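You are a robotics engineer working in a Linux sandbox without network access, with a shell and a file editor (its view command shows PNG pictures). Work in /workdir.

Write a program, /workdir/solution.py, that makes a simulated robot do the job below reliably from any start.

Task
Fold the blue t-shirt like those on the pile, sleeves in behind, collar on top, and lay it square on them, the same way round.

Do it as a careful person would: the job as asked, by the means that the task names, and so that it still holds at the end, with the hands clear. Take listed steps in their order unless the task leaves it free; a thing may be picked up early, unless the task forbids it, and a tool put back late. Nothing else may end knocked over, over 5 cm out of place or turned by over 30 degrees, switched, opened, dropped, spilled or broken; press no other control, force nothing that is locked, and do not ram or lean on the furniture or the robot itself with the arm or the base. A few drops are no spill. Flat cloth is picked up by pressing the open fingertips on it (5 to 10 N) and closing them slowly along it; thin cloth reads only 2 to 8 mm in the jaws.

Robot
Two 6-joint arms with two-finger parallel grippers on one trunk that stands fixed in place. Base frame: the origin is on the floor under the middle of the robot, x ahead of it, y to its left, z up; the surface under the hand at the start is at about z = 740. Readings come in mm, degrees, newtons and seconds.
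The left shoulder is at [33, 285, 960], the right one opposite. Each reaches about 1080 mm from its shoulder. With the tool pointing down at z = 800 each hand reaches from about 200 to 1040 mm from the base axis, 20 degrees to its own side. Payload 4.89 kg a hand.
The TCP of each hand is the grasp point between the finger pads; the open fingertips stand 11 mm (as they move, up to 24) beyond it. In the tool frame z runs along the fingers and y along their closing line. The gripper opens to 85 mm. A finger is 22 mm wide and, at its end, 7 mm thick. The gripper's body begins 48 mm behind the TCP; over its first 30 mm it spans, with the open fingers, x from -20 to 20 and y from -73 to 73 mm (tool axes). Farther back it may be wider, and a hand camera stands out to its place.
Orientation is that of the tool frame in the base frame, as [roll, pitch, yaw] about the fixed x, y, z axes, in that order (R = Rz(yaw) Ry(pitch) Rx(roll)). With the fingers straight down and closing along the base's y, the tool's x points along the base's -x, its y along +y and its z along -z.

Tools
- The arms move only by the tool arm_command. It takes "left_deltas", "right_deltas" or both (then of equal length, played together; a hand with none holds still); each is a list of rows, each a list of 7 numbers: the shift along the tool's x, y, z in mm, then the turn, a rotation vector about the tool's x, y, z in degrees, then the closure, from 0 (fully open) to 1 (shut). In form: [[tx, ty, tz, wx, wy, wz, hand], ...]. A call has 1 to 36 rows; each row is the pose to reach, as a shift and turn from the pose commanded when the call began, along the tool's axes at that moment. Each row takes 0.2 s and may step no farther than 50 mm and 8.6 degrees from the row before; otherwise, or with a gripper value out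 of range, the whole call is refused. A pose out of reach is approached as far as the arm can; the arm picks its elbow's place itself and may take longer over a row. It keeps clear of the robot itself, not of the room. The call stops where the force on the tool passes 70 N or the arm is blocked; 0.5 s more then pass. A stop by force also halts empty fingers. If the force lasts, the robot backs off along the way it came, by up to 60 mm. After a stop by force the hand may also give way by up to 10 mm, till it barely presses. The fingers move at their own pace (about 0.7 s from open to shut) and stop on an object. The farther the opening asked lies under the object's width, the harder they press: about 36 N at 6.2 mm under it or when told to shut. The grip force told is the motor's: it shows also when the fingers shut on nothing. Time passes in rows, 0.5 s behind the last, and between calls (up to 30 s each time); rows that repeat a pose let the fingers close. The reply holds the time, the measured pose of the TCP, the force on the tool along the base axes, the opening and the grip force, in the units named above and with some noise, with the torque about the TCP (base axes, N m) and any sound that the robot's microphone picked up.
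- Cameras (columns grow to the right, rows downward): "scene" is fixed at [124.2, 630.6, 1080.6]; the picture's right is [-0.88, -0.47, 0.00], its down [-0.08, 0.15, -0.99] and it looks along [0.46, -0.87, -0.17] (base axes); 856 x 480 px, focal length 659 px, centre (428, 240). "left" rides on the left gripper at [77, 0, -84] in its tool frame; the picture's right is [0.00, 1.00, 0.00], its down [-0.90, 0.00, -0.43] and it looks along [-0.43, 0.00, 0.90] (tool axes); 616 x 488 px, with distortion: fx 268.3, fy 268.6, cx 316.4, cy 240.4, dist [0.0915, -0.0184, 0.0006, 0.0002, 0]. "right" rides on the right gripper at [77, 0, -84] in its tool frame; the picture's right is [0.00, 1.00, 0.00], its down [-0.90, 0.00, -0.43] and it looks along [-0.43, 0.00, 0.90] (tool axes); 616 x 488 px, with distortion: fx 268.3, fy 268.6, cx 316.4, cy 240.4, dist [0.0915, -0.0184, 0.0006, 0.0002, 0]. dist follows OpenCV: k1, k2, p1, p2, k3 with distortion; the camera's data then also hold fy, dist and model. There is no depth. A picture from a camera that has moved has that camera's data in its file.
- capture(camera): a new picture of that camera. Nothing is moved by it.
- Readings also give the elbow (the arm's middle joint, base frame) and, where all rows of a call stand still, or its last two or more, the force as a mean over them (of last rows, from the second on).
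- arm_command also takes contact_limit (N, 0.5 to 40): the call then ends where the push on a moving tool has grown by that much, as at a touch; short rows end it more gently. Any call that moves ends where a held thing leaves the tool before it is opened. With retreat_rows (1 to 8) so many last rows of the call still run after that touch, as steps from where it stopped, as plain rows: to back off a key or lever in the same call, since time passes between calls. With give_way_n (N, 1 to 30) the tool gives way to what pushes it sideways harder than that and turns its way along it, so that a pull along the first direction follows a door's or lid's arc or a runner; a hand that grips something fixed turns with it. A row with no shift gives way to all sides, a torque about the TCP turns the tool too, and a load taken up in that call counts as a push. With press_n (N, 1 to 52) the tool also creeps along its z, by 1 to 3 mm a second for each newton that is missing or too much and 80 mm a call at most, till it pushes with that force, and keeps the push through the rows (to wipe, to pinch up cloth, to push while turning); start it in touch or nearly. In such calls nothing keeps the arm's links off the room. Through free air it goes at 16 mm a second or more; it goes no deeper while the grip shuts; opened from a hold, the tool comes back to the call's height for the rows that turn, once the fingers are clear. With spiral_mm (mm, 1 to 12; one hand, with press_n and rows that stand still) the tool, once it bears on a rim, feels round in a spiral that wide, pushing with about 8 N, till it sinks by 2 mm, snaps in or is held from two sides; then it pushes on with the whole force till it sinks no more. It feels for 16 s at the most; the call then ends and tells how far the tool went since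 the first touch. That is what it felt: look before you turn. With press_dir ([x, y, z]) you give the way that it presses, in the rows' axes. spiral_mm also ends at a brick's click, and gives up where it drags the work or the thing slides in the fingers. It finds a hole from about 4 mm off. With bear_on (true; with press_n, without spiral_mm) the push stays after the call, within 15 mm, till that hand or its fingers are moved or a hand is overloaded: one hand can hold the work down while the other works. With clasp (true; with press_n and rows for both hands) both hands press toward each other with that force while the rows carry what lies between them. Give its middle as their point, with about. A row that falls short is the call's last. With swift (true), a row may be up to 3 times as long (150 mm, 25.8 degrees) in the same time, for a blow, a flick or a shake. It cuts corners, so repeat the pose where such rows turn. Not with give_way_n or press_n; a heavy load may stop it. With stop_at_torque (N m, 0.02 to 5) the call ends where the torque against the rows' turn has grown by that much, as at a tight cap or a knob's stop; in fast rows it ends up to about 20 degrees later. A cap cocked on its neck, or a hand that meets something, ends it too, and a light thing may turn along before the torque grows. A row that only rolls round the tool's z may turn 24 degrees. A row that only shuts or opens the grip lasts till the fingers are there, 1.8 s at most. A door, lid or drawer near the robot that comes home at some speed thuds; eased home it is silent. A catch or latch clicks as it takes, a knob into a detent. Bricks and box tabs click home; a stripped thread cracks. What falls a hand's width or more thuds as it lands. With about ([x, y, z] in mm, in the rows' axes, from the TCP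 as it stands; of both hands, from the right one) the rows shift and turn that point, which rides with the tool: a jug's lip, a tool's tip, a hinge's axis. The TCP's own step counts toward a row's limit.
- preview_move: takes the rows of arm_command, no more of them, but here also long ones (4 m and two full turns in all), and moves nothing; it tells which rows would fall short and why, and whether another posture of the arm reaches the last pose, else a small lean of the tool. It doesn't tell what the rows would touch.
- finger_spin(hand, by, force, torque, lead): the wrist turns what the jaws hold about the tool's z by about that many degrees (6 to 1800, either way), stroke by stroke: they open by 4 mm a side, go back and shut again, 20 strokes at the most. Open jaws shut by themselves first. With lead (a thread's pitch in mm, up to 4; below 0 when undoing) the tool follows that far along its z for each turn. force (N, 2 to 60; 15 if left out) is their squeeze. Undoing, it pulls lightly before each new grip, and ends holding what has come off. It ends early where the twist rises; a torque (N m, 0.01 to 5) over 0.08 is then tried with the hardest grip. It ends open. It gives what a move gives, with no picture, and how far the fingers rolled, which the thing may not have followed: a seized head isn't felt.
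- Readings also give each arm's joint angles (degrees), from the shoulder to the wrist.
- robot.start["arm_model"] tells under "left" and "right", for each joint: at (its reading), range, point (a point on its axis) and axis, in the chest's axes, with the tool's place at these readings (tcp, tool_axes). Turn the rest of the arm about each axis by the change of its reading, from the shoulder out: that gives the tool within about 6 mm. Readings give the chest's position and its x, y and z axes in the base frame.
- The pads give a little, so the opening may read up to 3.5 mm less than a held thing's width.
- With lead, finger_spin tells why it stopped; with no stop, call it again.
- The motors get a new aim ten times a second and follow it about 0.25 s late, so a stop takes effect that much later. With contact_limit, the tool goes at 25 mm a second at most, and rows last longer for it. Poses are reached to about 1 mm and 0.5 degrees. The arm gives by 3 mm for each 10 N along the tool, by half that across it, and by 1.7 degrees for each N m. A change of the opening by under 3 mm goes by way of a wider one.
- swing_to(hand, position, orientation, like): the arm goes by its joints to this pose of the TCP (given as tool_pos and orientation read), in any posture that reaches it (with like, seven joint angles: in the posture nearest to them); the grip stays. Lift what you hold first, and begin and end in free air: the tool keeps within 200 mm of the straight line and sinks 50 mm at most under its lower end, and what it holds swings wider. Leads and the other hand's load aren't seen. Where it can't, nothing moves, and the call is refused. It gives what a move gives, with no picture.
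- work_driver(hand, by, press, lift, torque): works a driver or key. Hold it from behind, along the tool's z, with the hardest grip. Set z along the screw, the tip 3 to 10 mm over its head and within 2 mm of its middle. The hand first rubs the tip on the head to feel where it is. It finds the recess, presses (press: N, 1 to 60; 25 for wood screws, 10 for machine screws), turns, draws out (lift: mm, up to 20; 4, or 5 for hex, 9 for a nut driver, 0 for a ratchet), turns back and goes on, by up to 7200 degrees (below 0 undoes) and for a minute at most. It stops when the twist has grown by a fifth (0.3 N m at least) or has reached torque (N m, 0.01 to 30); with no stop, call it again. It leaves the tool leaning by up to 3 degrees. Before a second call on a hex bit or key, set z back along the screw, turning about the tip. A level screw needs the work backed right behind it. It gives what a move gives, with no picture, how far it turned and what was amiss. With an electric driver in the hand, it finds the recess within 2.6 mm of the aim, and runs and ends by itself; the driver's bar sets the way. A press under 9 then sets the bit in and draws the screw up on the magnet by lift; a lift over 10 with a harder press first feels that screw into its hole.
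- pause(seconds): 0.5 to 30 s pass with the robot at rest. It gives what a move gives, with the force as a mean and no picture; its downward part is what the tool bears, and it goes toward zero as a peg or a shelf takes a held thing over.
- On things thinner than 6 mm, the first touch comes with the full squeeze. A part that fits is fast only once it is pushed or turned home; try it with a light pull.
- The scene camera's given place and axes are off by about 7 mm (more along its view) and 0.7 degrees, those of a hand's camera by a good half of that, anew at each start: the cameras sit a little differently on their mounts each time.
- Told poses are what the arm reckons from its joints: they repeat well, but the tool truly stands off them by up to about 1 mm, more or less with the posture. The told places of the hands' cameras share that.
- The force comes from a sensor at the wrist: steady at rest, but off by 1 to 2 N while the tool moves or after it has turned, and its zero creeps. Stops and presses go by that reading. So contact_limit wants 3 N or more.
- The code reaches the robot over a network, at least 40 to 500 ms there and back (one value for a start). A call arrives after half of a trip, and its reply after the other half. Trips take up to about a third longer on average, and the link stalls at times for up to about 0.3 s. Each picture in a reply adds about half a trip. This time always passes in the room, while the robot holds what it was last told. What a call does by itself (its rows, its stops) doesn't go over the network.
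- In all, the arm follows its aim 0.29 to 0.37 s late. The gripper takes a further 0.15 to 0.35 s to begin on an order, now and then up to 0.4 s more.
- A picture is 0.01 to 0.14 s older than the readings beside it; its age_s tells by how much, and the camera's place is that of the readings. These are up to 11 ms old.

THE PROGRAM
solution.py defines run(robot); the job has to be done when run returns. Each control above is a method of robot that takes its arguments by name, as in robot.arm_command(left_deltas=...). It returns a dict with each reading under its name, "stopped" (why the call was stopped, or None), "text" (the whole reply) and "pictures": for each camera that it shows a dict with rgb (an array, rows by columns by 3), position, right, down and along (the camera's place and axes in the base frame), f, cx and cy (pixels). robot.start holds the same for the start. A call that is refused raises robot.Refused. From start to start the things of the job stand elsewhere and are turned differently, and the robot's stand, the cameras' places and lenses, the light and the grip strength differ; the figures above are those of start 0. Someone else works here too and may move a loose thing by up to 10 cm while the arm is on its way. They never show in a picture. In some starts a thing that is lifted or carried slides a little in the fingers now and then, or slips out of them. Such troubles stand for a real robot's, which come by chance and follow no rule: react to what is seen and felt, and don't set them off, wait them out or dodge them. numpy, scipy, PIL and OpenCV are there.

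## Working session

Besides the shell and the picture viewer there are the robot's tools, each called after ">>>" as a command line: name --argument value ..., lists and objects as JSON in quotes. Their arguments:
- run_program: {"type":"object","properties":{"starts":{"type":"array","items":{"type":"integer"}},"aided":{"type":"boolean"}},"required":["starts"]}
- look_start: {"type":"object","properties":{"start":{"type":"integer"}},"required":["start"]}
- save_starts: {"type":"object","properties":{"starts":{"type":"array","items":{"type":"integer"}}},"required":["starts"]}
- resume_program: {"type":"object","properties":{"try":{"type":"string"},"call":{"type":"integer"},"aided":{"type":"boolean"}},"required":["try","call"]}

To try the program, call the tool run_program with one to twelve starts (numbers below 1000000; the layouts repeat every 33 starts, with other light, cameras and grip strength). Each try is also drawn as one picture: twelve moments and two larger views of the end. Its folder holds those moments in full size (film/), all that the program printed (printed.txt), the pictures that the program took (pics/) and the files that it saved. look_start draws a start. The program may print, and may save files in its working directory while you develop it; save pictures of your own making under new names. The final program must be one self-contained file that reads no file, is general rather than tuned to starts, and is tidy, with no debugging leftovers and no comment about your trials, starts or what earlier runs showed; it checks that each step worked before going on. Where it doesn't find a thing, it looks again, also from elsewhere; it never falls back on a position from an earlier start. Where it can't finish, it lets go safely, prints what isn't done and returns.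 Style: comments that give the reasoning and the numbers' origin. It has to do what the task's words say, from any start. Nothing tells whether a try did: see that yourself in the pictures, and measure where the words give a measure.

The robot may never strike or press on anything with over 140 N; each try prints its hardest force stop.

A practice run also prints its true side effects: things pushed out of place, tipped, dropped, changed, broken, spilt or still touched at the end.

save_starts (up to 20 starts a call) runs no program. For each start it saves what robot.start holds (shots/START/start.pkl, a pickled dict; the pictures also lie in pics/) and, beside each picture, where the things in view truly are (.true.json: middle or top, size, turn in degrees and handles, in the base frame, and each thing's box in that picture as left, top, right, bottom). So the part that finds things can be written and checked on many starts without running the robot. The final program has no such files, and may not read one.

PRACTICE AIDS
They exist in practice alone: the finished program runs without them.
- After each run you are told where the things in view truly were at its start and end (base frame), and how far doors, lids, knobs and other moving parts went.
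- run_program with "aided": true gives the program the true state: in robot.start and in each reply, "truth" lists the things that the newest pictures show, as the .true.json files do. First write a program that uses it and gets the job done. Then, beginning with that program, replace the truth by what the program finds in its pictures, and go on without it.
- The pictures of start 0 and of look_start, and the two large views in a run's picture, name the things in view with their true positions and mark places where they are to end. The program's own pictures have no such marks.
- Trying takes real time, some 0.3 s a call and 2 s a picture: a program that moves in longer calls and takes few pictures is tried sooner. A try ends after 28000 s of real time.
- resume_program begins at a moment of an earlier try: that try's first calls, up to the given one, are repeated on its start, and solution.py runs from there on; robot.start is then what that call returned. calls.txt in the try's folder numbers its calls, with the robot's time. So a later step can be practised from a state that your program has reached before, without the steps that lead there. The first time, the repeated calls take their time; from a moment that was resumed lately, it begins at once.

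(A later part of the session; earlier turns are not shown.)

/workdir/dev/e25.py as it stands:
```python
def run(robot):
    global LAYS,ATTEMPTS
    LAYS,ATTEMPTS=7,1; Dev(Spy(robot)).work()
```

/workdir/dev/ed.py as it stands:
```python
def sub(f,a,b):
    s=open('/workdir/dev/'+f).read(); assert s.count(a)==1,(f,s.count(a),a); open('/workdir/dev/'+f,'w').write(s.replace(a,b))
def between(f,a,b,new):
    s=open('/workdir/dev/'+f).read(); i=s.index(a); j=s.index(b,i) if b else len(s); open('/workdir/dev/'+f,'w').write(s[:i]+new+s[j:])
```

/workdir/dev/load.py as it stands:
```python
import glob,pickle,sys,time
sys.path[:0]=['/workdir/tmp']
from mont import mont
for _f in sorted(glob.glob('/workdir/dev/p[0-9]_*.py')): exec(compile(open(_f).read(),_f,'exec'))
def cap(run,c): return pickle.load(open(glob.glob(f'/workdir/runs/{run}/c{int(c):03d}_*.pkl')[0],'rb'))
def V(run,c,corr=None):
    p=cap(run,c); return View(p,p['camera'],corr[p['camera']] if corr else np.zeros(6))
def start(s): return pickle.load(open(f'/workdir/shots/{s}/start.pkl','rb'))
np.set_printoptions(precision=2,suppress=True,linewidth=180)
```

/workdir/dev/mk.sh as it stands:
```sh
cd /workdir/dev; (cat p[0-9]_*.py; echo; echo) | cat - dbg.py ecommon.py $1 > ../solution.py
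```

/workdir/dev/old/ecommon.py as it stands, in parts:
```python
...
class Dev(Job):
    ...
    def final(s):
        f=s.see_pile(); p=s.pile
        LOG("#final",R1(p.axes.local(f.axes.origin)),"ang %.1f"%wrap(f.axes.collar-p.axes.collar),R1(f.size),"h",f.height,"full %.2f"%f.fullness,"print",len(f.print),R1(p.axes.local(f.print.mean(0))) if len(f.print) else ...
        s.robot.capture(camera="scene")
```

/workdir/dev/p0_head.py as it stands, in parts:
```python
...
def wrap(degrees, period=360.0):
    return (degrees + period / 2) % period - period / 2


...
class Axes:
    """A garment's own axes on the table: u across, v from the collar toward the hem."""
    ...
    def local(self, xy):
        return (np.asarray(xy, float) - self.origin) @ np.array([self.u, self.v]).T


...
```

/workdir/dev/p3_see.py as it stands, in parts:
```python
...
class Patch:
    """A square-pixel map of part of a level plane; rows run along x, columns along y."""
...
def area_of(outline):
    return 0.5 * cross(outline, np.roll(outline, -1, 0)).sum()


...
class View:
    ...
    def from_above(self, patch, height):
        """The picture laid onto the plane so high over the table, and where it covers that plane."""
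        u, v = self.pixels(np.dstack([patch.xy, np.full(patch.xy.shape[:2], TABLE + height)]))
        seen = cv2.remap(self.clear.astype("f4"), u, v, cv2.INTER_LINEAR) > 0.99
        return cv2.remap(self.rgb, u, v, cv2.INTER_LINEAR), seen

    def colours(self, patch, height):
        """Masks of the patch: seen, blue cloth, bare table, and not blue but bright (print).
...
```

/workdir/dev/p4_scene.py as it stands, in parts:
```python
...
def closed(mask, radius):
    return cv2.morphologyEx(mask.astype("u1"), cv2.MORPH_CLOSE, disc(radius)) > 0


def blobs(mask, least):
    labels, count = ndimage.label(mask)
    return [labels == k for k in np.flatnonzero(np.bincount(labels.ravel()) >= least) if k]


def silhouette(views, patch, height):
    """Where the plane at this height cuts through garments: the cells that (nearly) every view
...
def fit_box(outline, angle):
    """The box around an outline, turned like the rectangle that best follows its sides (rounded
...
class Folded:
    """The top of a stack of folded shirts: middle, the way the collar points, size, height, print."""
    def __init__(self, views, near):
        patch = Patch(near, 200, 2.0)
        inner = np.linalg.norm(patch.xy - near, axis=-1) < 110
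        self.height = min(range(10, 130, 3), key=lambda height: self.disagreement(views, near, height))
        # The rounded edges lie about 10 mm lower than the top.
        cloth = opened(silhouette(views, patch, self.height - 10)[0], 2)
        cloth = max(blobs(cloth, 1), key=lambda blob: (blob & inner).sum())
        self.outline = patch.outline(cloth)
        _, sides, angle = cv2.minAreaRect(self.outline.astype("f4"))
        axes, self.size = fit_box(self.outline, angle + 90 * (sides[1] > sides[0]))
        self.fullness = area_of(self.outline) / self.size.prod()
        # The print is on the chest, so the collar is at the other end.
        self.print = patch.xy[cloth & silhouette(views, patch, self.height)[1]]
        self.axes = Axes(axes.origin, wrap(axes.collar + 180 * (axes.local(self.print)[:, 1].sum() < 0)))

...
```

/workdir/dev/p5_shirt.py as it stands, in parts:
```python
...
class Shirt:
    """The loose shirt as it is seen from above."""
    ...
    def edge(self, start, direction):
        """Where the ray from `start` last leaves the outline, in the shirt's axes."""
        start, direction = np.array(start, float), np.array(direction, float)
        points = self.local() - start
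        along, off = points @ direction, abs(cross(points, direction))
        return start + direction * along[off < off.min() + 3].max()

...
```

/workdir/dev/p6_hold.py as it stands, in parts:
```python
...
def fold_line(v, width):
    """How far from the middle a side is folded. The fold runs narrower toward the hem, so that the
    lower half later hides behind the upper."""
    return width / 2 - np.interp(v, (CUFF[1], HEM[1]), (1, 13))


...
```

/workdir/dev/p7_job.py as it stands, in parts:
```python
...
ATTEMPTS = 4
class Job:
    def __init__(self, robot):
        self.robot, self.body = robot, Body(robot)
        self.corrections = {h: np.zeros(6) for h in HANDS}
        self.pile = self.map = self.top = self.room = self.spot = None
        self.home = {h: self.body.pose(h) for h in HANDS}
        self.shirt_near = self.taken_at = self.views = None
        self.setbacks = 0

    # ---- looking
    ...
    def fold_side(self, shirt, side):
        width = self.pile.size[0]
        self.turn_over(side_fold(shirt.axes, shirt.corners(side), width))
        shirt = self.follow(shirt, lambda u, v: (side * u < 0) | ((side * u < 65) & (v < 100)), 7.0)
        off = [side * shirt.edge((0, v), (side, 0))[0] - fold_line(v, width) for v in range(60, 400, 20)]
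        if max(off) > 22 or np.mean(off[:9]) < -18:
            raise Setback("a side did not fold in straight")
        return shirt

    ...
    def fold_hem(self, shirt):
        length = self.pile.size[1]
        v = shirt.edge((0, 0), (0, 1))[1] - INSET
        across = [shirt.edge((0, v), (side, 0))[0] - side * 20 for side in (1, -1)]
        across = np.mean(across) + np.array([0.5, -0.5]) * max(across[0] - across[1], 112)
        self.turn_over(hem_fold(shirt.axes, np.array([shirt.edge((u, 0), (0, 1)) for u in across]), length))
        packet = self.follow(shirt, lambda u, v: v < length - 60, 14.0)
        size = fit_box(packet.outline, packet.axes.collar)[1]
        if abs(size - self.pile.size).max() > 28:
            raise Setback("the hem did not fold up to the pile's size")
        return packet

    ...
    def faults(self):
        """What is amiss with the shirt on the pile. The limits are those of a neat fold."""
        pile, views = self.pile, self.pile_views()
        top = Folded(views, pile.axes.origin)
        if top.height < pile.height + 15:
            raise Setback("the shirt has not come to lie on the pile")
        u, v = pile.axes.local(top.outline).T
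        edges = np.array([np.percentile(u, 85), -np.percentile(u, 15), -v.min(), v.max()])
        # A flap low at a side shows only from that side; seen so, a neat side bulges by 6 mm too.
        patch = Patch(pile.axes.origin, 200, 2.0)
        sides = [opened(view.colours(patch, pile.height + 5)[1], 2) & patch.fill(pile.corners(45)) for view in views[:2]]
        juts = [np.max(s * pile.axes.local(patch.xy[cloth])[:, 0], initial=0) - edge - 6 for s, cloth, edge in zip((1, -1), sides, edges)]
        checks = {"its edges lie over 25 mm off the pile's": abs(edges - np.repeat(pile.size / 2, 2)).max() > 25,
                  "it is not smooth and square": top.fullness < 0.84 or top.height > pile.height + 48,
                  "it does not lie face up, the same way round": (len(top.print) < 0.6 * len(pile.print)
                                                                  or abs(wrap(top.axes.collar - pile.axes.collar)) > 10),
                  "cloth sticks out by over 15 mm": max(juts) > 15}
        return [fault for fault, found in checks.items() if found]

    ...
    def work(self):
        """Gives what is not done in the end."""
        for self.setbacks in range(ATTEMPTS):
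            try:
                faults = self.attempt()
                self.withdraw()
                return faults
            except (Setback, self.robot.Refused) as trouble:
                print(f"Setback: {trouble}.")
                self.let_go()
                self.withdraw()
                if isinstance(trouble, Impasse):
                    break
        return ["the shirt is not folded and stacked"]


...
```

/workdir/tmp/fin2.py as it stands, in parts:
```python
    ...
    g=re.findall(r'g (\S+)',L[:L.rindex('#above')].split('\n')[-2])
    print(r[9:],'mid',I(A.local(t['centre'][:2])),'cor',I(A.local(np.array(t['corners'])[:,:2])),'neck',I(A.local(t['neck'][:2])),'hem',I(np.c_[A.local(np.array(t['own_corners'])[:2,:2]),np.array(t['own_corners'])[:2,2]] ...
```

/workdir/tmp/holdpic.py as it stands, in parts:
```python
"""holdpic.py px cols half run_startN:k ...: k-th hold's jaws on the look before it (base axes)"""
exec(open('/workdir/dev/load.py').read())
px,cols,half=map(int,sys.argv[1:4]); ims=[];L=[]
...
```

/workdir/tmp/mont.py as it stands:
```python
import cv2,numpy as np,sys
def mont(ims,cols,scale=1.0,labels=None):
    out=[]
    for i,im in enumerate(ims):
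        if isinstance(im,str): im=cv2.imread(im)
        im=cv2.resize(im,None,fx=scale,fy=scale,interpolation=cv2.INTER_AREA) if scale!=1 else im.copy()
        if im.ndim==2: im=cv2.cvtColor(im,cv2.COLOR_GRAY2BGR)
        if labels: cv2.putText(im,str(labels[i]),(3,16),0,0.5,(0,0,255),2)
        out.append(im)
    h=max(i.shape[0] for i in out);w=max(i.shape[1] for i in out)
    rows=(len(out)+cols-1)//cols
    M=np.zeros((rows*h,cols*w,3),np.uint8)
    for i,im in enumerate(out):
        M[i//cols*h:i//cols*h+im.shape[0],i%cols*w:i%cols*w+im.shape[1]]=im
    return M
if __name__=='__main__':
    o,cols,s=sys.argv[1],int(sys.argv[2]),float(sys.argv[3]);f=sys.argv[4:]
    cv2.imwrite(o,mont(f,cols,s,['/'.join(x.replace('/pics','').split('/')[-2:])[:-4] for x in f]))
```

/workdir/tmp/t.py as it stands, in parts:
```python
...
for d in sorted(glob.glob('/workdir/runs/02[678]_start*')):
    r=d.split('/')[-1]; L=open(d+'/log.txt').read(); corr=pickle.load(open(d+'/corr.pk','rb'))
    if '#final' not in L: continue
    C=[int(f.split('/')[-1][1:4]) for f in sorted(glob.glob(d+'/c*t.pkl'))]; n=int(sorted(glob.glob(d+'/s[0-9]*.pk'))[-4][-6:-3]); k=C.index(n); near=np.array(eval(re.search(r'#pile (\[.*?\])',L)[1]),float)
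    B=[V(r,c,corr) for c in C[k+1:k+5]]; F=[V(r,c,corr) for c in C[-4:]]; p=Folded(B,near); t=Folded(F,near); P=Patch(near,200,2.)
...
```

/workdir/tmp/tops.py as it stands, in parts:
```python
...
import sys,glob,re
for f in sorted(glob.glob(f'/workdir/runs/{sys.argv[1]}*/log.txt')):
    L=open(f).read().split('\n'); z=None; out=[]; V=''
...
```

View /workdir/runs/031_start381/film.png

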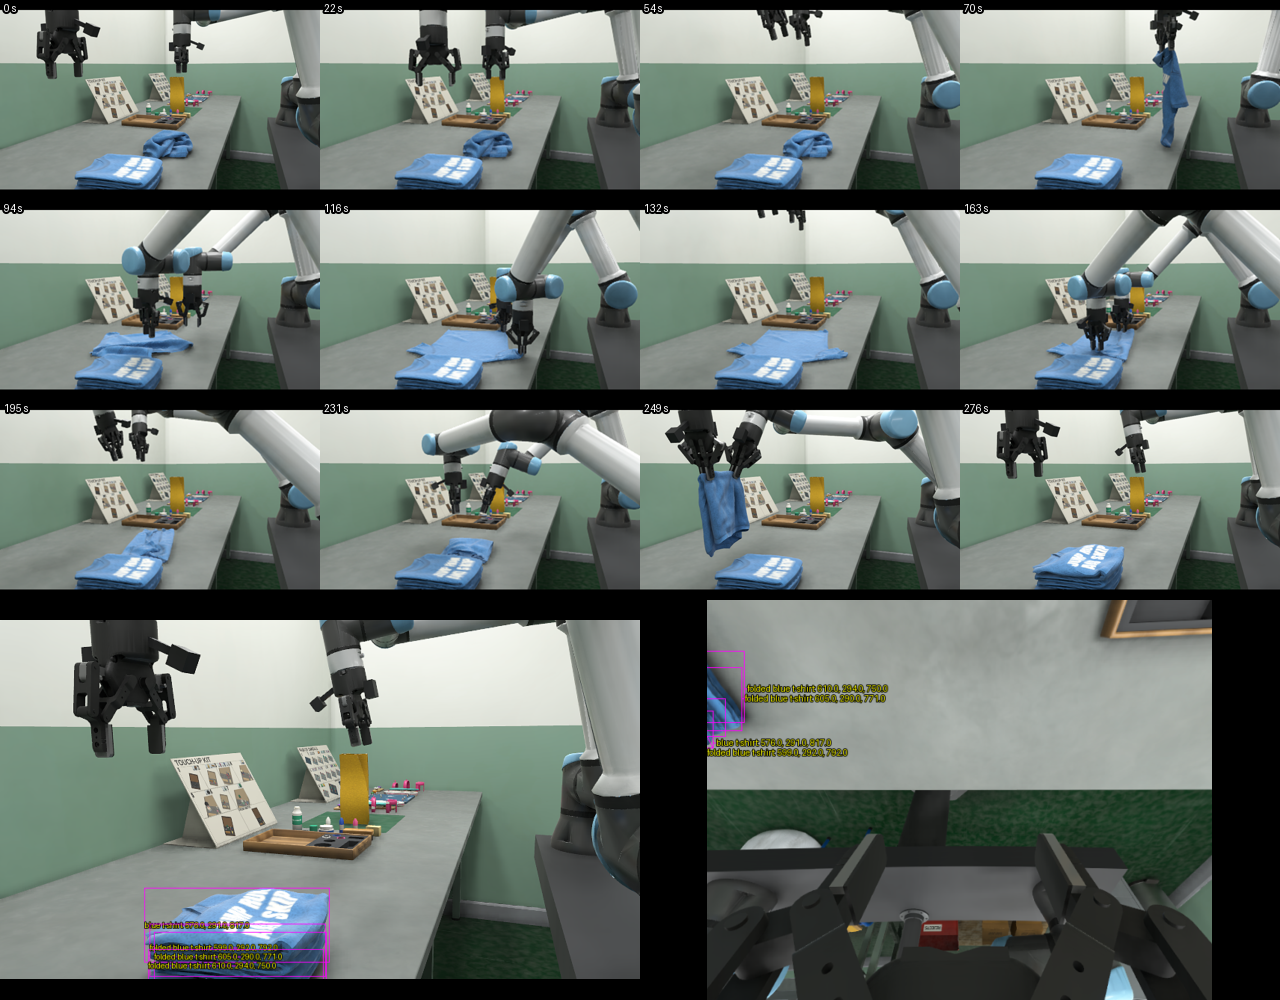

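```bash
cd /workdir/tmp; cat > chk.py <<'E'
"""chk.py runs: pre-stack measures against the final"""
exec(open('/workdir/dev/load.py').read())
import re
for pat in sys.argv[1:]:
  for d in sorted(glob.glob(f'/workdir/runs/{pat}*')):
    L=open(d+'/log.txt').read()
    if '#final' not in L: continue
    S=[pickle.load(open(f,'rb')) for f in sorted(glob.glob(d+'/s[0-9]*.pk'))]; st,pk=[Shirt(s['outline'],False,Axes(s['origin'],s['collar'])) for s in S[-2:]]
    o=[[side*st.edge((0,v),(side,0))[0]-fold_line(v,185) for v in range(60,400,20)] for side in(1,-1)]
    box,size=fit_box(pk.outline,pk.axes.collar)
    print(d[-12:],'mean',[round(np.mean(x[:9])) for x in o],'max',[round(max(x)) for x in o],'low',[round(np.mean(x[9:])) for x in o],'| packet',size.round(),'u %.0f ang %.1f full %.2f'%(pk.axes.local(box.origin)[0],wrap(box.collar-pk.axes.collar),area_of(pk.outline)/size.prod()),'|',re.search(r'#final (.*) full',L)[1],re.search(r"#final.*top_z': (\d+)",L)[1] if 'top_z' in L else '')
E
python3 chk.py 026 031
```

```text
026_start198 mean [4, 3] max [8, 5] low [5, 4] | packet [189. 214.] u -1 ang -1.2 full 0.93 | [-4, 4] ang 1.9 [201, 233] h 88 840
026_start199 mean [2, 7] max [6, 11] low [0, 6] | packet [190. 227.] u -3 ang 2.6 full 0.91 | [-12, 11] ang -0.9 [214, 229] h 94 839
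026_start201 mean [0, 5] max [2, 9] low [-4, 7] | packet [191. 221.] u -2 ang -0.9 full 0.92 | [-1, 5] ang -0.5 [190, 237] h 91 842
026_start202 mean [8, 1] max [19, 3] low [15, -1] | packet [193. 221.] u 2 ang 1.4 full 0.92 | [-2, 5] ang -1.6 [203, 233] h 91 841
026_start204 mean [14, 4] max [16, 12] low [2, 11] | packet [199. 225.] u 6 ang 1.8 full 0.91 | [-4, 6] ang -1.2 [203, 236] h 94 839
026_start205 mean [2, 3] max [4, 7] low [-10, 6] | packet [186. 217.] u 0 ang 2.2 full 0.93 | [3, 4] ang 0.8 [190, 225] h 94 839
026_start206 mean [3, -2] max [9, -1] low [8, -3] | packet [182. 217.] u 2 ang -0.9 full 0.94 | [-3, 2] ang -2.5 [193, 222] h 88 834
026_start207 mean [-8, 3] max [-7, 5] low [-11, -1] | packet [180. 211.] u -6 ang -0.5 full 0.91 | [5, 6] ang 0.2 [192, 208] h 94 842
026_start212 mean [5, 8] max [7, 16] low [-7, 14] | packet [194. 225.] u -0 ang 0.9 full 0.91 | [5, 3] ang 2.3 [196, 235] h 94 842
026_start216 mean [6, 4] max [9, 6] low [8, 1] | packet [198. 207.] u -1 ang -0.6 full 0.92 | [1, 6] ang 2.1 [199, 221] h 91 839
026_start226 mean [9, 7] max [11, 8] low [-3, 4] | packet [195. 215.] u 1 ang -0.4 full 0.92 | [-2, 2] ang -1.9 [191, 230] h 94 840
031_start364 mean [6, -1] max [9, 0] low [6, -9] | packet [190. 222.] u 2 ang -1.2 full 0.90 | [0, 8] ang -1.5 [192, 224] h 97 844
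031_start368 mean [6, 2] max [9, 3] low [8, -4] | packet [192. 217.] u 3 ang -1.4 full 0.93 | [0, 6] ang 0.4 [198, 225] h 97 841
031_start372 mean [-9, 3] max [2, 4] low [0, -3] | packet [180. 221.] u -7 ang -3.0 full 0.90 | [0, 5] ang -0.2 [187, 225] h 94 839
031_start381 mean [-1, 5] max [4, 6] low [4, 1] | packet [188. 216.] u -3 ang -2.2 full 0.93 | [0, 7] ang -0.1 [189, 229] h 91 841
031_start385 mean [3, 5] max [5, 6] low [1, 3] | packet [190. 218.] u -2 ang -1.1 full 0.92 | [-1, 4] ang 0.8 [200, 226] h 88 840
031_start387 mean [-11, -4] max [1, -1] low [-2, -4] | packet [173. 221.] u -2 ang -3.9 full 0.93 | [-1, 6] ang 1.6 [169, 224] h 100 846
031_start394 mean [2, 0] max [9, 1] low [7, 0] | packet [182. 214.] u -0 ang -0.7 full 0.93 | [9, 12] ang 3.4 [175, 222] h 100 844
```

```bash
cd /workdir/dev; python3 - <<'E'
exec(open('/workdir/dev/ed.py').read())
sub('p7_job.py','''        if max(off) > 22 or np.mean(off[:9]) < -18:
''','''        if max(off) > 20 + self.leeway or np.mean(off[:9]) < -10 - self.leeway:
''')
sub('p7_job.py','abs(size - self.pile.size).max() > 28','abs(size - self.pile.size).max() > 18 + self.leeway')
sub('p7_job.py','        self.setbacks = 0\n','        self.leeway = 0.0       # a fold is first held to more than the job asks, as stacking adds its own error\n')
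sub('p7_job.py','''        for self.setbacks in range(ATTEMPTS):
''','''        for setbacks in range(ATTEMPTS):
            self.leeway = 3.0 * setbacks
''')
sub('p4_scene.py','''        cloth = max(blobs(cloth, 1), key=lambda blob: (blob & inner).sum())
''','''        cloth = closed(max(blobs(cloth, 1), key=lambda blob: (blob & inner).sum()), 10)     # print may reach the edge
''')
E
sh mk.sh e25.py; cd ../tmp; cat > refault.py <<'E'
"""refault.py runs: faults() again on the saved pictures"""
exec(open('/workdir/dev/load.py').read())
import re
for pat in sys.argv[1:]:
  for d in sorted(glob.glob(f'/workdir/runs/{pat}*')):
    L=open(d+'/log.txt').read(); r=d.split('/')[-1]
    if '#final' not in L: continue
    corr=pickle.load(open(d+'/corr.pk','rb')); C=[int(f.split('/')[-1][1:4]) for f in sorted(glob.glob(d+'/c*t.pkl'))]
    n=L[:L.index('#pile')].count('capture'); near=np.array(eval(re.search(r'#pile (\[.*?\])',L)[1]),float)
    j=Job.__new__(Job); j.pile=p=Folded([V(r,c,corr) for c in C[:n]],near); vs=[V(r,c,corr) for c in C[-4:]]; j.pile_views=lambda:vs
    f=Folded(vs,near); print(r,p.size.round(),p.height,len(p.print),f.size.round(),'%.2f'%f.fullness,len(f.print),j.faults())
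E
python3 refault.py 031
```

```text
031_start364 [184. 223.] 55 2224 [197. 228.] 0.91 1907 []
031_start368 [184. 223.] 58 2124 [198. 224.] 0.91 1870 []
031_start372 [183. 221.] 58 2399 [188. 225.] 0.82 1064 ['it is not smooth and square', 'it does not lie face up, the same way round']
031_start381 [183. 222.] 58 2260 [189. 229.] 0.92 1899 []
031_start385 [183. 222.] 58 2194 [200. 226.] 0.92 1962 []
031_start387 [184. 224.] 58 2191 [170. 225.] 0.91 1298 ['it does not lie face up, the same way round']
031_start394 [183. 222.] 61 2197 [175. 222.] 0.89 1909 ['cloth sticks out by over 15 mm']
```

```bash
cd /workdir/tmp; cat > t1.py <<'E'
exec(open('/workdir/dev/load.py').read())
import re
ims=[]
for r in('031_start372','031_start387','031_start394'):
    d='/workdir/runs/'+r; L=open(d+'/log.txt').read(); corr=pickle.load(open(d+'/corr.pk','rb')); C=[int(f.split('/')[-1][1:4]) for f in sorted(glob.glob(d+'/c*t.pkl'))]
    near=np.array(eval(re.search(r'#pile (\[.*?\])',L)[1]),float); p=Patch(near,170,1.8)
    for c in C[-4:]:
        v=V(r,c,corr); im=v.from_above(p,85)[0]; s,b,_,w=v.colours(p,85); so=silhouette([v],p,85)[0]
        ims+=[im[...,::-1].copy(),(np.dstack([b,so,w])*255).astype('u1')]
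cv2.imwrite('a.png',mont(ims,8,1,['']*24))
E
rm -f a.png; python3 t1.py
```

```text
(no output)
```

View /workdir/tmp/a.png

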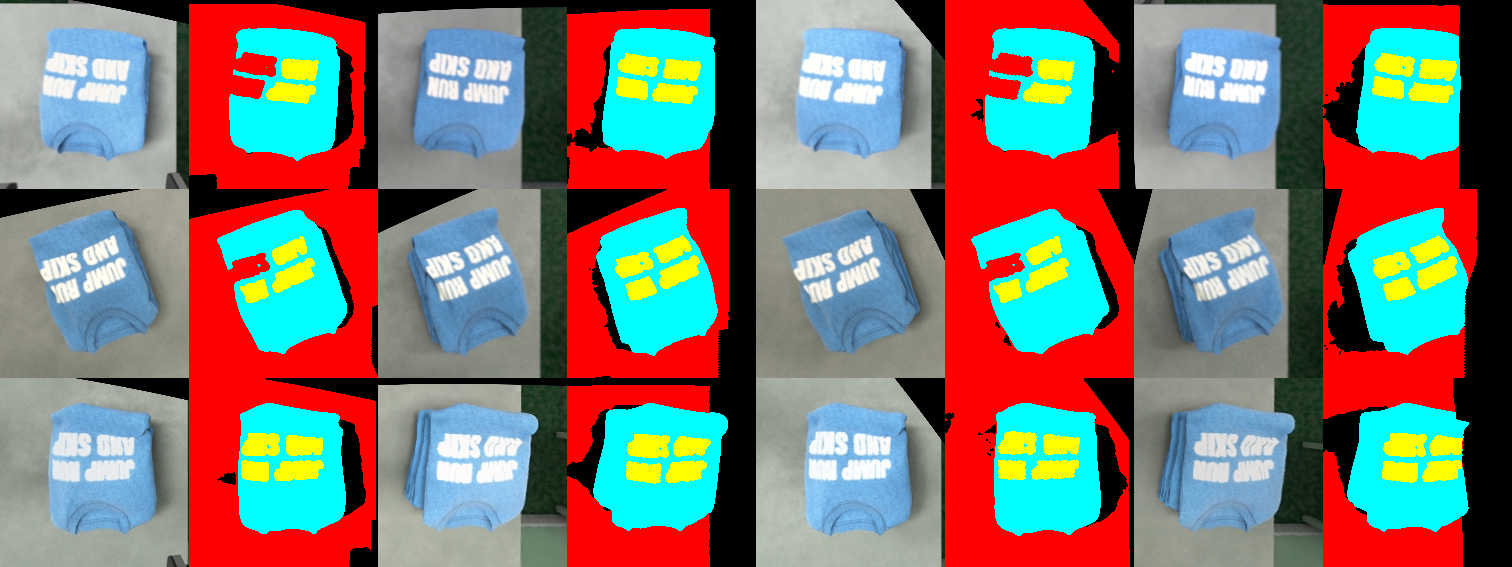

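```bash
cd /workdir/dev; python3 - <<'E'
exec(open('/workdir/dev/ed.py').read())
sub('p4_scene.py','(blob & inner).sum()), 10) ','(blob & inner).sum()), 30) ')
sub('p7_job.py','0.6 * len(pile.print)','0.4 * len(pile.print)')
sub('p7_job.py','''        juts = [np.max(s * pile.axes.local(patch.xy[cloth])[:, 0], initial=0) - edge - 6 for s, cloth, edge in zip((1, -1), sides, edges)]
''','''        juts = [np.max(s * pile.axes.local(patch.xy[cloth])[:, 0], initial=0) - max(edge, pile.size[0] / 2) - 6
                for s, cloth, edge in zip((1, -1), sides, edges)]
''')
E
sh mk.sh e25.py; cd ../tmp; python3 refault.py 031 026_start199
```

```text
031_start364 [184. 223.] 55 2224 [197. 228.] 0.91 1907 []
031_start368 [184. 223.] 58 2124 [198. 224.] 0.91 1870 []
031_start372 [183. 221.] 58 2399 [189. 225.] 0.91 1064 []
031_start381 [183. 222.] 58 2260 [189. 229.] 0.92 1899 []
031_start385 [183. 222.] 58 2194 [200. 226.] 0.92 1962 []
031_start387 [184. 224.] 58 2191 [170. 225.] 0.92 1298 []
031_start394 [183. 222.] 61 2197 [175. 222.] 0.90 1909 ['cloth sticks out by over 15 mm']
026_start199 [183. 222.] 58 2252 [214. 229.] 0.86 2001 ['cloth sticks out by over 15 mm']
```

>>> run_program --starts '[399,402,403,404,406,408,412,416,419,421,422,423]' --aided true

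```text
start 399: the program ran to its end; ended at 208 s after 95 calls; force stops 0; side effects: none; picture: runs/032_start399/film.png
truly, at the start (base frame, mm): blue t-shirt middle [517.0, 12.0, 766.0], its own corners (two of the hem, then the upper outer ends) [[534.0, 3.0, 741.0], [508.0, 65.0, 741.0], [491.0, 103.0, 745.0], [573.0, -69.0, 741.0]], the middle of its top edge [531.0, 126.0, 741.0], 24% lying open; folded blue t-shirt middle [591.0, 350.0, 792.0], turned -94.0 degrees; folded blue t-shirt middle [594.0, 340.0, 771.0], turned -93.0 degrees; folded blue t-shirt middle [600.0, 344.0, 750.0], turned -96.0 degrees; touch-up case middle [785.0, -395.0, 755.0], turned -90.0 degrees
truly, at the end (base frame, mm): blue t-shirt middle [598.0, -74.0, 746.0], its own corners (two of the hem, then the upper outer ends) [[815.0, -12.0, 762.0], [821.0, -185.0, 752.0], [496.0, -280.0, 751.0], [510.0, -83.0, 757.0]], the middle of its top edge [399.0, -43.0, 742.0], 72% lying open; folded blue t-shirt middle [591.0, 350.0, 792.0], turned -94.0 degrees; folded blue t-shirt middle [594.0, 340.0, 771.0], turned -93.0 degrees; folded blue t-shirt middle [600.0, 344.0, 750.0], turned -96.0 degrees; touch-up case middle [785.0, -395.0, 755.0], turned -90.0 degrees
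Setback: a side did not fold in straight.

start 402: the program ran to its end; ended at 297 s after 131 calls; force stops 0; side effects: none; picture: runs/032_start402/film.png
truly, at the start (base frame, mm): blue t-shirt middle [558.0, -231.0, 766.0], its own corners (two of the hem, then the upper outer ends) [[576.0, -237.0, 741.0], [541.0, -180.0, 741.0], [518.0, -145.0, 745.0], [625.0, -303.0, 741.0]], the middle of its top edge [555.0, -116.0, 741.0], 24% lying open; folded blue t-shirt middle [512.0, 73.0, 792.0], turned -86.0 degrees; folded blue t-shirt middle [519.0, 70.0, 771.0], turned -85.0 degrees; folded blue t-shirt middle [524.0, 75.0, 750.0], turned -88.0 degrees
truly, at the end (base frame, mm): blue t-shirt middle [495.0, 70.0, 816.0], its own corners (two of the hem, then the upper outer ends) [[574.0, 163.0, 815.0], [538.0, 17.0, 807.0], [546.0, 97.0, 809.0], [539.0, 35.0, 819.0]], the middle of its top edge [626.0, 75.0, 804.0], 31% lying open; folded blue t-shirt middle [512.0, 73.0, 792.0], turned -86.0 degrees; folded blue t-shirt middle [519.0, 70.0, 771.0], turned -85.0 degrees; folded blue t-shirt middle [524.0, 75.0, 750.0], turned -88.0 degrees

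start 403: the program ran to its end; ended at 423 s after 133 calls; force stops 0; side effects: none; picture: runs/032_start403/film.png
truly, at the start (base frame, mm): blue t-shirt middle [666.0, -31.0, 766.0], its own corners (two of the hem, then the upper outer ends) [[682.0, -20.0, 741.0], [616.0, -13.0, 741.0], [574.0, -9.0, 745.0], [765.0, -22.0, 741.0]], the middle of its top edge [574.0, 38.0, 741.0], 24% lying open; folded blue t-shirt middle [508.0, 252.0, 792.0], turned -38.0 degrees; folded blue t-shirt middle [513.0, 255.0, 771.0], turned -37.0 degrees; folded blue t-shirt middle [513.0, 263.0, 750.0], turned -40.0 degrees
truly, at the end (base frame, mm): blue t-shirt middle [764.0, -22.0, 747.0], its own corners (two of the hem, then the upper outer ends) [[604.0, 89.0, 747.0], [580.0, -46.0, 742.0], [707.0, -243.0, 756.0], [953.0, 127.0, 760.0]], the middle of its top edge [916.0, -95.0, 742.0], 77% lying open; folded blue t-shirt middle [508.0, 252.0, 792.0], turned -38.0 degrees; folded blue t-shirt middle [513.0, 255.0, 771.0], turned -37.0 degrees; folded blue t-shirt middle [513.0, 263.0, 750.0], turned -40.0 degrees
Setback: the shirt will not lie flat within reach.

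start 404: the program ran to its end; ended at 279 s after 127 calls; force stops 0; side effects: none; picture: runs/032_start404/film.png
truly, at the start (base frame, mm): blue t-shirt middle [501.0, -63.0, 766.0], its own corners (two of the hem, then the upper outer ends) [[518.0, -72.0, 741.0], [494.0, -10.0, 741.0], [478.0, 29.0, 745.0], [555.0, -146.0, 741.0]], the middle of its top edge [519.0, 50.0, 741.0], 24% lying open; folded blue t-shirt middle [567.0, 228.0, 792.0], turned -93.0 degrees; folded blue t-shirt middle [570.0, 219.0, 771.0], turned -92.0 degrees; folded blue t-shirt middle [575.0, 223.0, 750.0], turned -95.0 degrees
truly, at the end (base frame, mm): blue t-shirt middle [550.0, 228.0, 816.0], its own corners (two of the hem, then the upper outer ends) [[637.0, 282.0, 812.0], [610.0, 148.0, 809.0], [582.0, 258.0, 816.0], [588.0, 200.0, 818.0]], the middle of its top edge [672.0, 213.0, 804.0], 30% lying open; folded blue t-shirt middle [566.0, 228.0, 792.0], turned -93.0 degrees; folded blue t-shirt middle [570.0, 219.0, 771.0], turned -92.0 degrees; folded blue t-shirt middle [575.0, 223.0, 750.0], turned -95.0 degrees

start 406: the program ran to its end; ended at 489 s after 163 calls; force stops 0; side effects: none; picture: runs/032_start406/film.png
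truly, at the start (base frame, mm): blue t-shirt middle [780.0, -110.0, 766.0], its own corners (two of the hem, then the upper outer ends) [[798.0, -106.0, 741.0], [739.0, -76.0, 741.0], [701.0, -58.0, 745.0], [875.0, -136.0, 741.0]], the middle of its top edge [717.0, -14.0, 741.0], 23% lying open; folded blue t-shirt middle [575.0, 135.0, 792.0], turned -61.0 degrees; folded blue t-shirt middle [583.0, 128.0, 771.0], turned -60.0 degrees; folded blue t-shirt middle [583.0, 137.0, 750.0], turned -63.0 degrees
truly, at the end (base frame, mm): blue t-shirt middle [564.0, 133.0, 814.0], its own corners (two of the hem, then the upper outer ends) [[548.0, 234.0, 746.0], [657.0, 65.0, 811.0], [616.0, 158.0, 805.0], [635.0, 185.0, 805.0]], the middle of its top edge [677.0, 189.0, 803.0], 34% lying open; folded blue t-shirt middle [575.0, 135.0, 792.0], turned -62.0 degrees; folded blue t-shirt middle [583.0, 128.0, 771.0], turned -60.0 degrees; folded blue t-shirt middle [583.0, 137.0, 750.0], turned -63.0 degrees

start 408: the program ran to its end; ended at 354 s after 154 calls; force stops 0; side effects: none; picture: runs/032_start408/film.png
truly, at the start (base frame, mm): blue t-shirt middle [484.0, -65.0, 766.0], its own corners (two of the hem, then the upper outer ends) [[503.0, -63.0, 741.0], [449.0, -25.0, 741.0], [414.0, -1.0, 745.0], [574.0, -105.0, 741.0]], the middle of its top edge [437.0, 40.0, 741.0], 24% lying open; folded blue t-shirt middle [454.0, 257.0, 792.0], turned -90.0 degrees; folded blue t-shirt middle [460.0, 251.0, 771.0], turned -89.0 degrees; touch-up case middle [685.0, -495.0, 755.0], turned -90.0 degrees; shoe brush middle [575.0, -645.0, 757.0], turned 2.0 degrees
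truly, at the end (base frame, mm): blue t-shirt middle [434.0, 256.0, 818.0], its own corners (two of the hem, then the upper outer ends) [[545.0, 309.0, 812.0], [521.0, 244.0, 823.0], [462.0, 294.0, 817.0], [463.0, 218.0, 818.0]], the middle of its top edge [537.0, 252.0, 805.0], 26% lying open; folded blue t-shirt middle [454.0, 257.0, 792.0], turned -90.0 degrees; folded blue t-shirt middle [460.0, 251.0, 771.0], turned -89.0 degrees; folded blue t-shirt middle [463.0, 255.0, 750.0], turned -92.0 degrees; touch-up case middle [685.0, -495.0, 755.0], turned -90.0 degrees; shoe brush middle [575.0, -645.0, 757.0], turned 2.0 degrees

start 412: the program ran to its end; ended at 41 s after 22 calls; force stops 0; side effects: none; picture: runs/032_start412/film.png
truly, at the start (base frame, mm): blue t-shirt middle [494.0, -42.0, 766.0], its own corners (two of the hem, then the upper outer ends) [[512.0, -47.0, 741.0], [475.0, 8.0, 741.0], [450.0, 43.0, 745.0], [565.0, -111.0, 741.0]], the middle of its top edge [486.0, 73.0, 741.0], 24% lying open; folded blue t-shirt middle [570.0, 276.0, 792.0], turned -96.0 degrees; folded blue t-shirt middle [572.0, 265.0, 771.0], turned -95.0 degrees; folded blue t-shirt middle [578.0, 268.0, 750.0], turned -98.0 degrees
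truly, at the end (base frame, mm): blue t-shirt middle [494.0, -42.0, 766.0], its own corners (two of the hem, then the upper outer ends) [[512.0, -47.0, 741.0], [475.0, 8.0, 741.0], [450.0, 43.0, 745.0], [565.0, -111.0, 741.0]], the middle of its top edge [486.0, 73.0, 741.0], 24% lying open; folded blue t-shirt middle [570.0, 276.0, 792.0], turned -96.0 degrees; folded blue t-shirt middle [572.0, 265.0, 771.0], turned -95.0 degrees; folded blue t-shirt middle [578.0, 268.0, 750.0], turned -98.0 degrees
Setback: the pile of folded shirts is not to be seen.

start 416: the program ran to its end; ended at 235 s after 105 calls; force stops 0; side effects: none; picture: runs/032_start416/film.png
truly, at the start (base frame, mm): blue t-shirt middle [429.0, -45.0, 766.0], its own corners (two of the hem, then the upper outer ends) [[444.0, -56.0, 741.0], [427.0, 8.0, 741.0], [415.0, 48.0, 745.0], [472.0, -134.0, 741.0]], the middle of its top edge [459.0, 65.0, 741.0], 24% lying open; folded blue t-shirt middle [534.0, 283.0, 792.0], turned -87.0 degrees; folded blue t-shirt middle [541.0, 280.0, 771.0], turned -85.0 degrees; folded blue t-shirt middle [546.0, 284.0, 750.0], turned -88.0 degrees; touch-up case middle [685.0, -445.0, 755.0], turned -90.0 degrees
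truly, at the end (base frame, mm): blue t-shirt middle [694.0, -86.0, 748.0], its own corners (two of the hem, then the upper outer ends) [[603.0, 114.0, 758.0], [682.0, 134.0, 754.0], [654.0, -178.0, 762.0], [770.0, -169.0, 755.0]], the middle of its top edge [737.0, -282.0, 742.0], 49% lying open; folded blue t-shirt middle [534.0, 283.0, 792.0], turned -87.0 degrees; folded blue t-shirt middle [541.0, 280.0, 771.0], turned -85.0 degrees; folded blue t-shirt middle [546.0, 284.0, 750.0], turned -88.0 degrees; touch-up case middle [685.0, -445.0, 755.0], turned -90.0 degrees
Setback: a side did not fold in straight.

start 419: the program ran to its end; ended at 270 s after 119 calls; force stops 0; side effects: none; picture: runs/032_start419/film.png
truly, at the start (base frame, mm): blue t-shirt middle [602.0, -131.0, 766.0], its own corners (two of the hem, then the upper outer ends) [[619.0, -139.0, 741.0], [592.0, -78.0, 741.0], [575.0, -40.0, 745.0], [659.0, -212.0, 741.0]], the middle of its top edge [615.0, -17.0, 741.0], 24% lying open; folded blue t-shirt middle [565.0, 200.0, 792.0], turned -95.0 degrees; folded blue t-shirt middle [568.0, 190.0, 771.0], turned -94.0 degrees; folded blue t-shirt middle [573.0, 193.0, 750.0], turned -97.0 degrees; touch-up case middle [835.0, -545.0, 755.0], turned -90.0 degrees; shoe brush middle [725.0, -695.0, 757.0], turned 2.0 degrees
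truly, at the end (base frame, mm): blue t-shirt middle [544.0, 203.0, 818.0], its own corners (two of the hem, then the upper outer ends) [[606.0, 275.0, 805.0], [593.0, 142.0, 811.0], [600.0, 228.0, 803.0], [592.0, 163.0, 816.0]], the middle of its top edge [680.0, 188.0, 802.0], 31% lying open; folded blue t-shirt middle [565.0, 200.0, 792.0], turned -95.0 degrees; folded blue t-shirt middle [568.0, 190.0, 771.0], turned -94.0 degrees; folded blue t-shirt middle [573.0, 193.0, 750.0], turned -97.0 degrees; touch-up case middle [835.0, -545.0, 755.0], turned -90.0 degrees; shoe brush middle [725.0, -695.0, 757.0], turned 2.0 degrees

start 421: the program ran to its end; ended at 296 s after 131 calls; force stops 0; side effects: none; picture: runs/032_start421/film.png
truly, at the start (base frame, mm): blue t-shirt middle [437.0, -137.0, 766.0], its own corners (two of the hem, then the upper outer ends) [[456.0, -141.0, 741.0], [415.0, -89.0, 741.0], [388.0, -56.0, 745.0], [512.0, -201.0, 741.0]], the middle of its top edge [421.0, -23.0, 741.0], 24% lying open; folded blue t-shirt middle [519.0, 173.0, 792.0], turned -92.0 degrees; folded blue t-shirt middle [523.0, 166.0, 771.0], turned -91.0 degrees; folded blue t-shirt middle [528.0, 169.0, 750.0], turned -93.0 degrees; touch-up case middle [685.0, -545.0, 755.0], turned -90.0 degrees
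truly, at the end (base frame, mm): blue t-shirt middle [592.0, -188.0, 765.0], its own corners (two of the hem, then the upper outer ends) [[550.0, -223.0, 742.0], [632.0, -235.0, 742.0], [544.0, -183.0, 757.0], [637.0, -166.0, 751.0]], the middle of its top edge [596.0, -170.0, 742.0], 17% lying open; folded blue t-shirt middle [519.0, 173.0, 792.0], turned -92.0 degrees; folded blue t-shirt middle [523.0, 166.0, 771.0], turned -91.0 degrees; folded blue t-shirt middle [528.0, 169.0, 750.0], turned -93.0 degrees; touch-up case middle [685.0, -545.0, 755.0], turned -90.0 degrees
Setback: a move fell short (out of reach).

start 422: the program ran to its end; ended at 305 s after 128 calls; force stops 0; side effects: none; picture: runs/032_start422/film.png
truly, at the start (base frame, mm): blue t-shirt middle [488.0, -36.0, 766.0], its own corners (two of the hem, then the upper outer ends) [[503.0, -48.0, 741.0], [490.0, 17.0, 741.0], [482.0, 58.0, 745.0], [526.0, -128.0, 741.0]], the middle of its top edge [526.0, 72.0, 741.0], 24% lying open; folded blue t-shirt middle [509.0, 235.0, 792.0], turned -103.0 degrees; folded blue t-shirt middle [510.0, 222.0, 771.0], turned -102.0 degrees; folded blue t-shirt middle [516.0, 228.0, 750.0], turned -105.0 degrees; touch-up case middle [685.0, -495.0, 755.0], turned -90.0 degrees
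truly, at the end (base frame, mm): blue t-shirt middle [531.0, -117.0, 746.0], its own corners (two of the hem, then the upper outer ends) [[679.0, -40.0, 742.0], [719.0, -287.0, 742.0], [404.0, -334.0, 756.0], [457.0, 37.0, 764.0]], the middle of its top edge [352.0, -87.0, 742.0], 85% lying open; folded blue t-shirt middle [509.0, 235.0, 792.0], turned -103.0 degrees; folded blue t-shirt middle [510.0, 222.0, 771.0], turned -102.0 degrees; folded blue t-shirt middle [516.0, 228.0, 750.0], turned -105.0 degrees; touch-up case middle [685.0, -495.0, 755.0], turned -90.0 degrees; shoe brush middle [575.0, -645.0, 757.0], turned 2.0 degrees
Setback: the shirt will not lie flat within reach.

start 423: the program ran to its end; ended at 256 s after 118 calls; force stops 0; side effects: none; picture: runs/032_start423/film.png
truly, at the start (base frame, mm): blue t-shirt middle [407.0, -183.0, 766.0], its own corners (two of the hem, then the upper outer ends) [[425.0, -188.0, 741.0], [389.0, -132.0, 741.0], [365.0, -97.0, 745.0], [476.0, -254.0, 741.0]], the middle of its top edge [402.0, -68.0, 741.0], 24% lying open; touch-up case middle [635.0, -595.0, 755.0], turned -90.0 degrees; folded blue t-shirt middle [374.0, 161.0, 792.0], turned -88.0 degrees; folded blue t-shirt middle [380.0, 157.0, 771.0], turned -87.0 degrees; folded blue t-shirt middle [384.0, 161.0, 750.0], turned -90.0 degrees; shoe brush middle [525.0, -745.0, 757.0], turned 2.0 degrees
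truly, at the end (base frame, mm): blue t-shirt middle [349.0, 160.0, 818.0], its own corners (two of the hem, then the upper outer ends) [[411.0, 213.0, 811.0], [381.0, 122.0, 810.0], [390.0, 201.0, 819.0], [402.0, 130.0, 810.0]], the middle of its top edge [487.0, 161.0, 804.0], 30% lying open; touch-up case middle [635.0, -595.0, 755.0], turned -90.0 degrees; folded blue t-shirt middle [374.0, 161.0, 792.0], turned -88.0 degrees; folded blue t-shirt middle [380.0, 157.0, 771.0], turned -87.0 degrees; folded blue t-shirt middle [384.0, 161.0, 750.0], turned -90.0 degrees; shoe brush middle [525.0, -745.0, 757.0], turned 2.0 degrees
```

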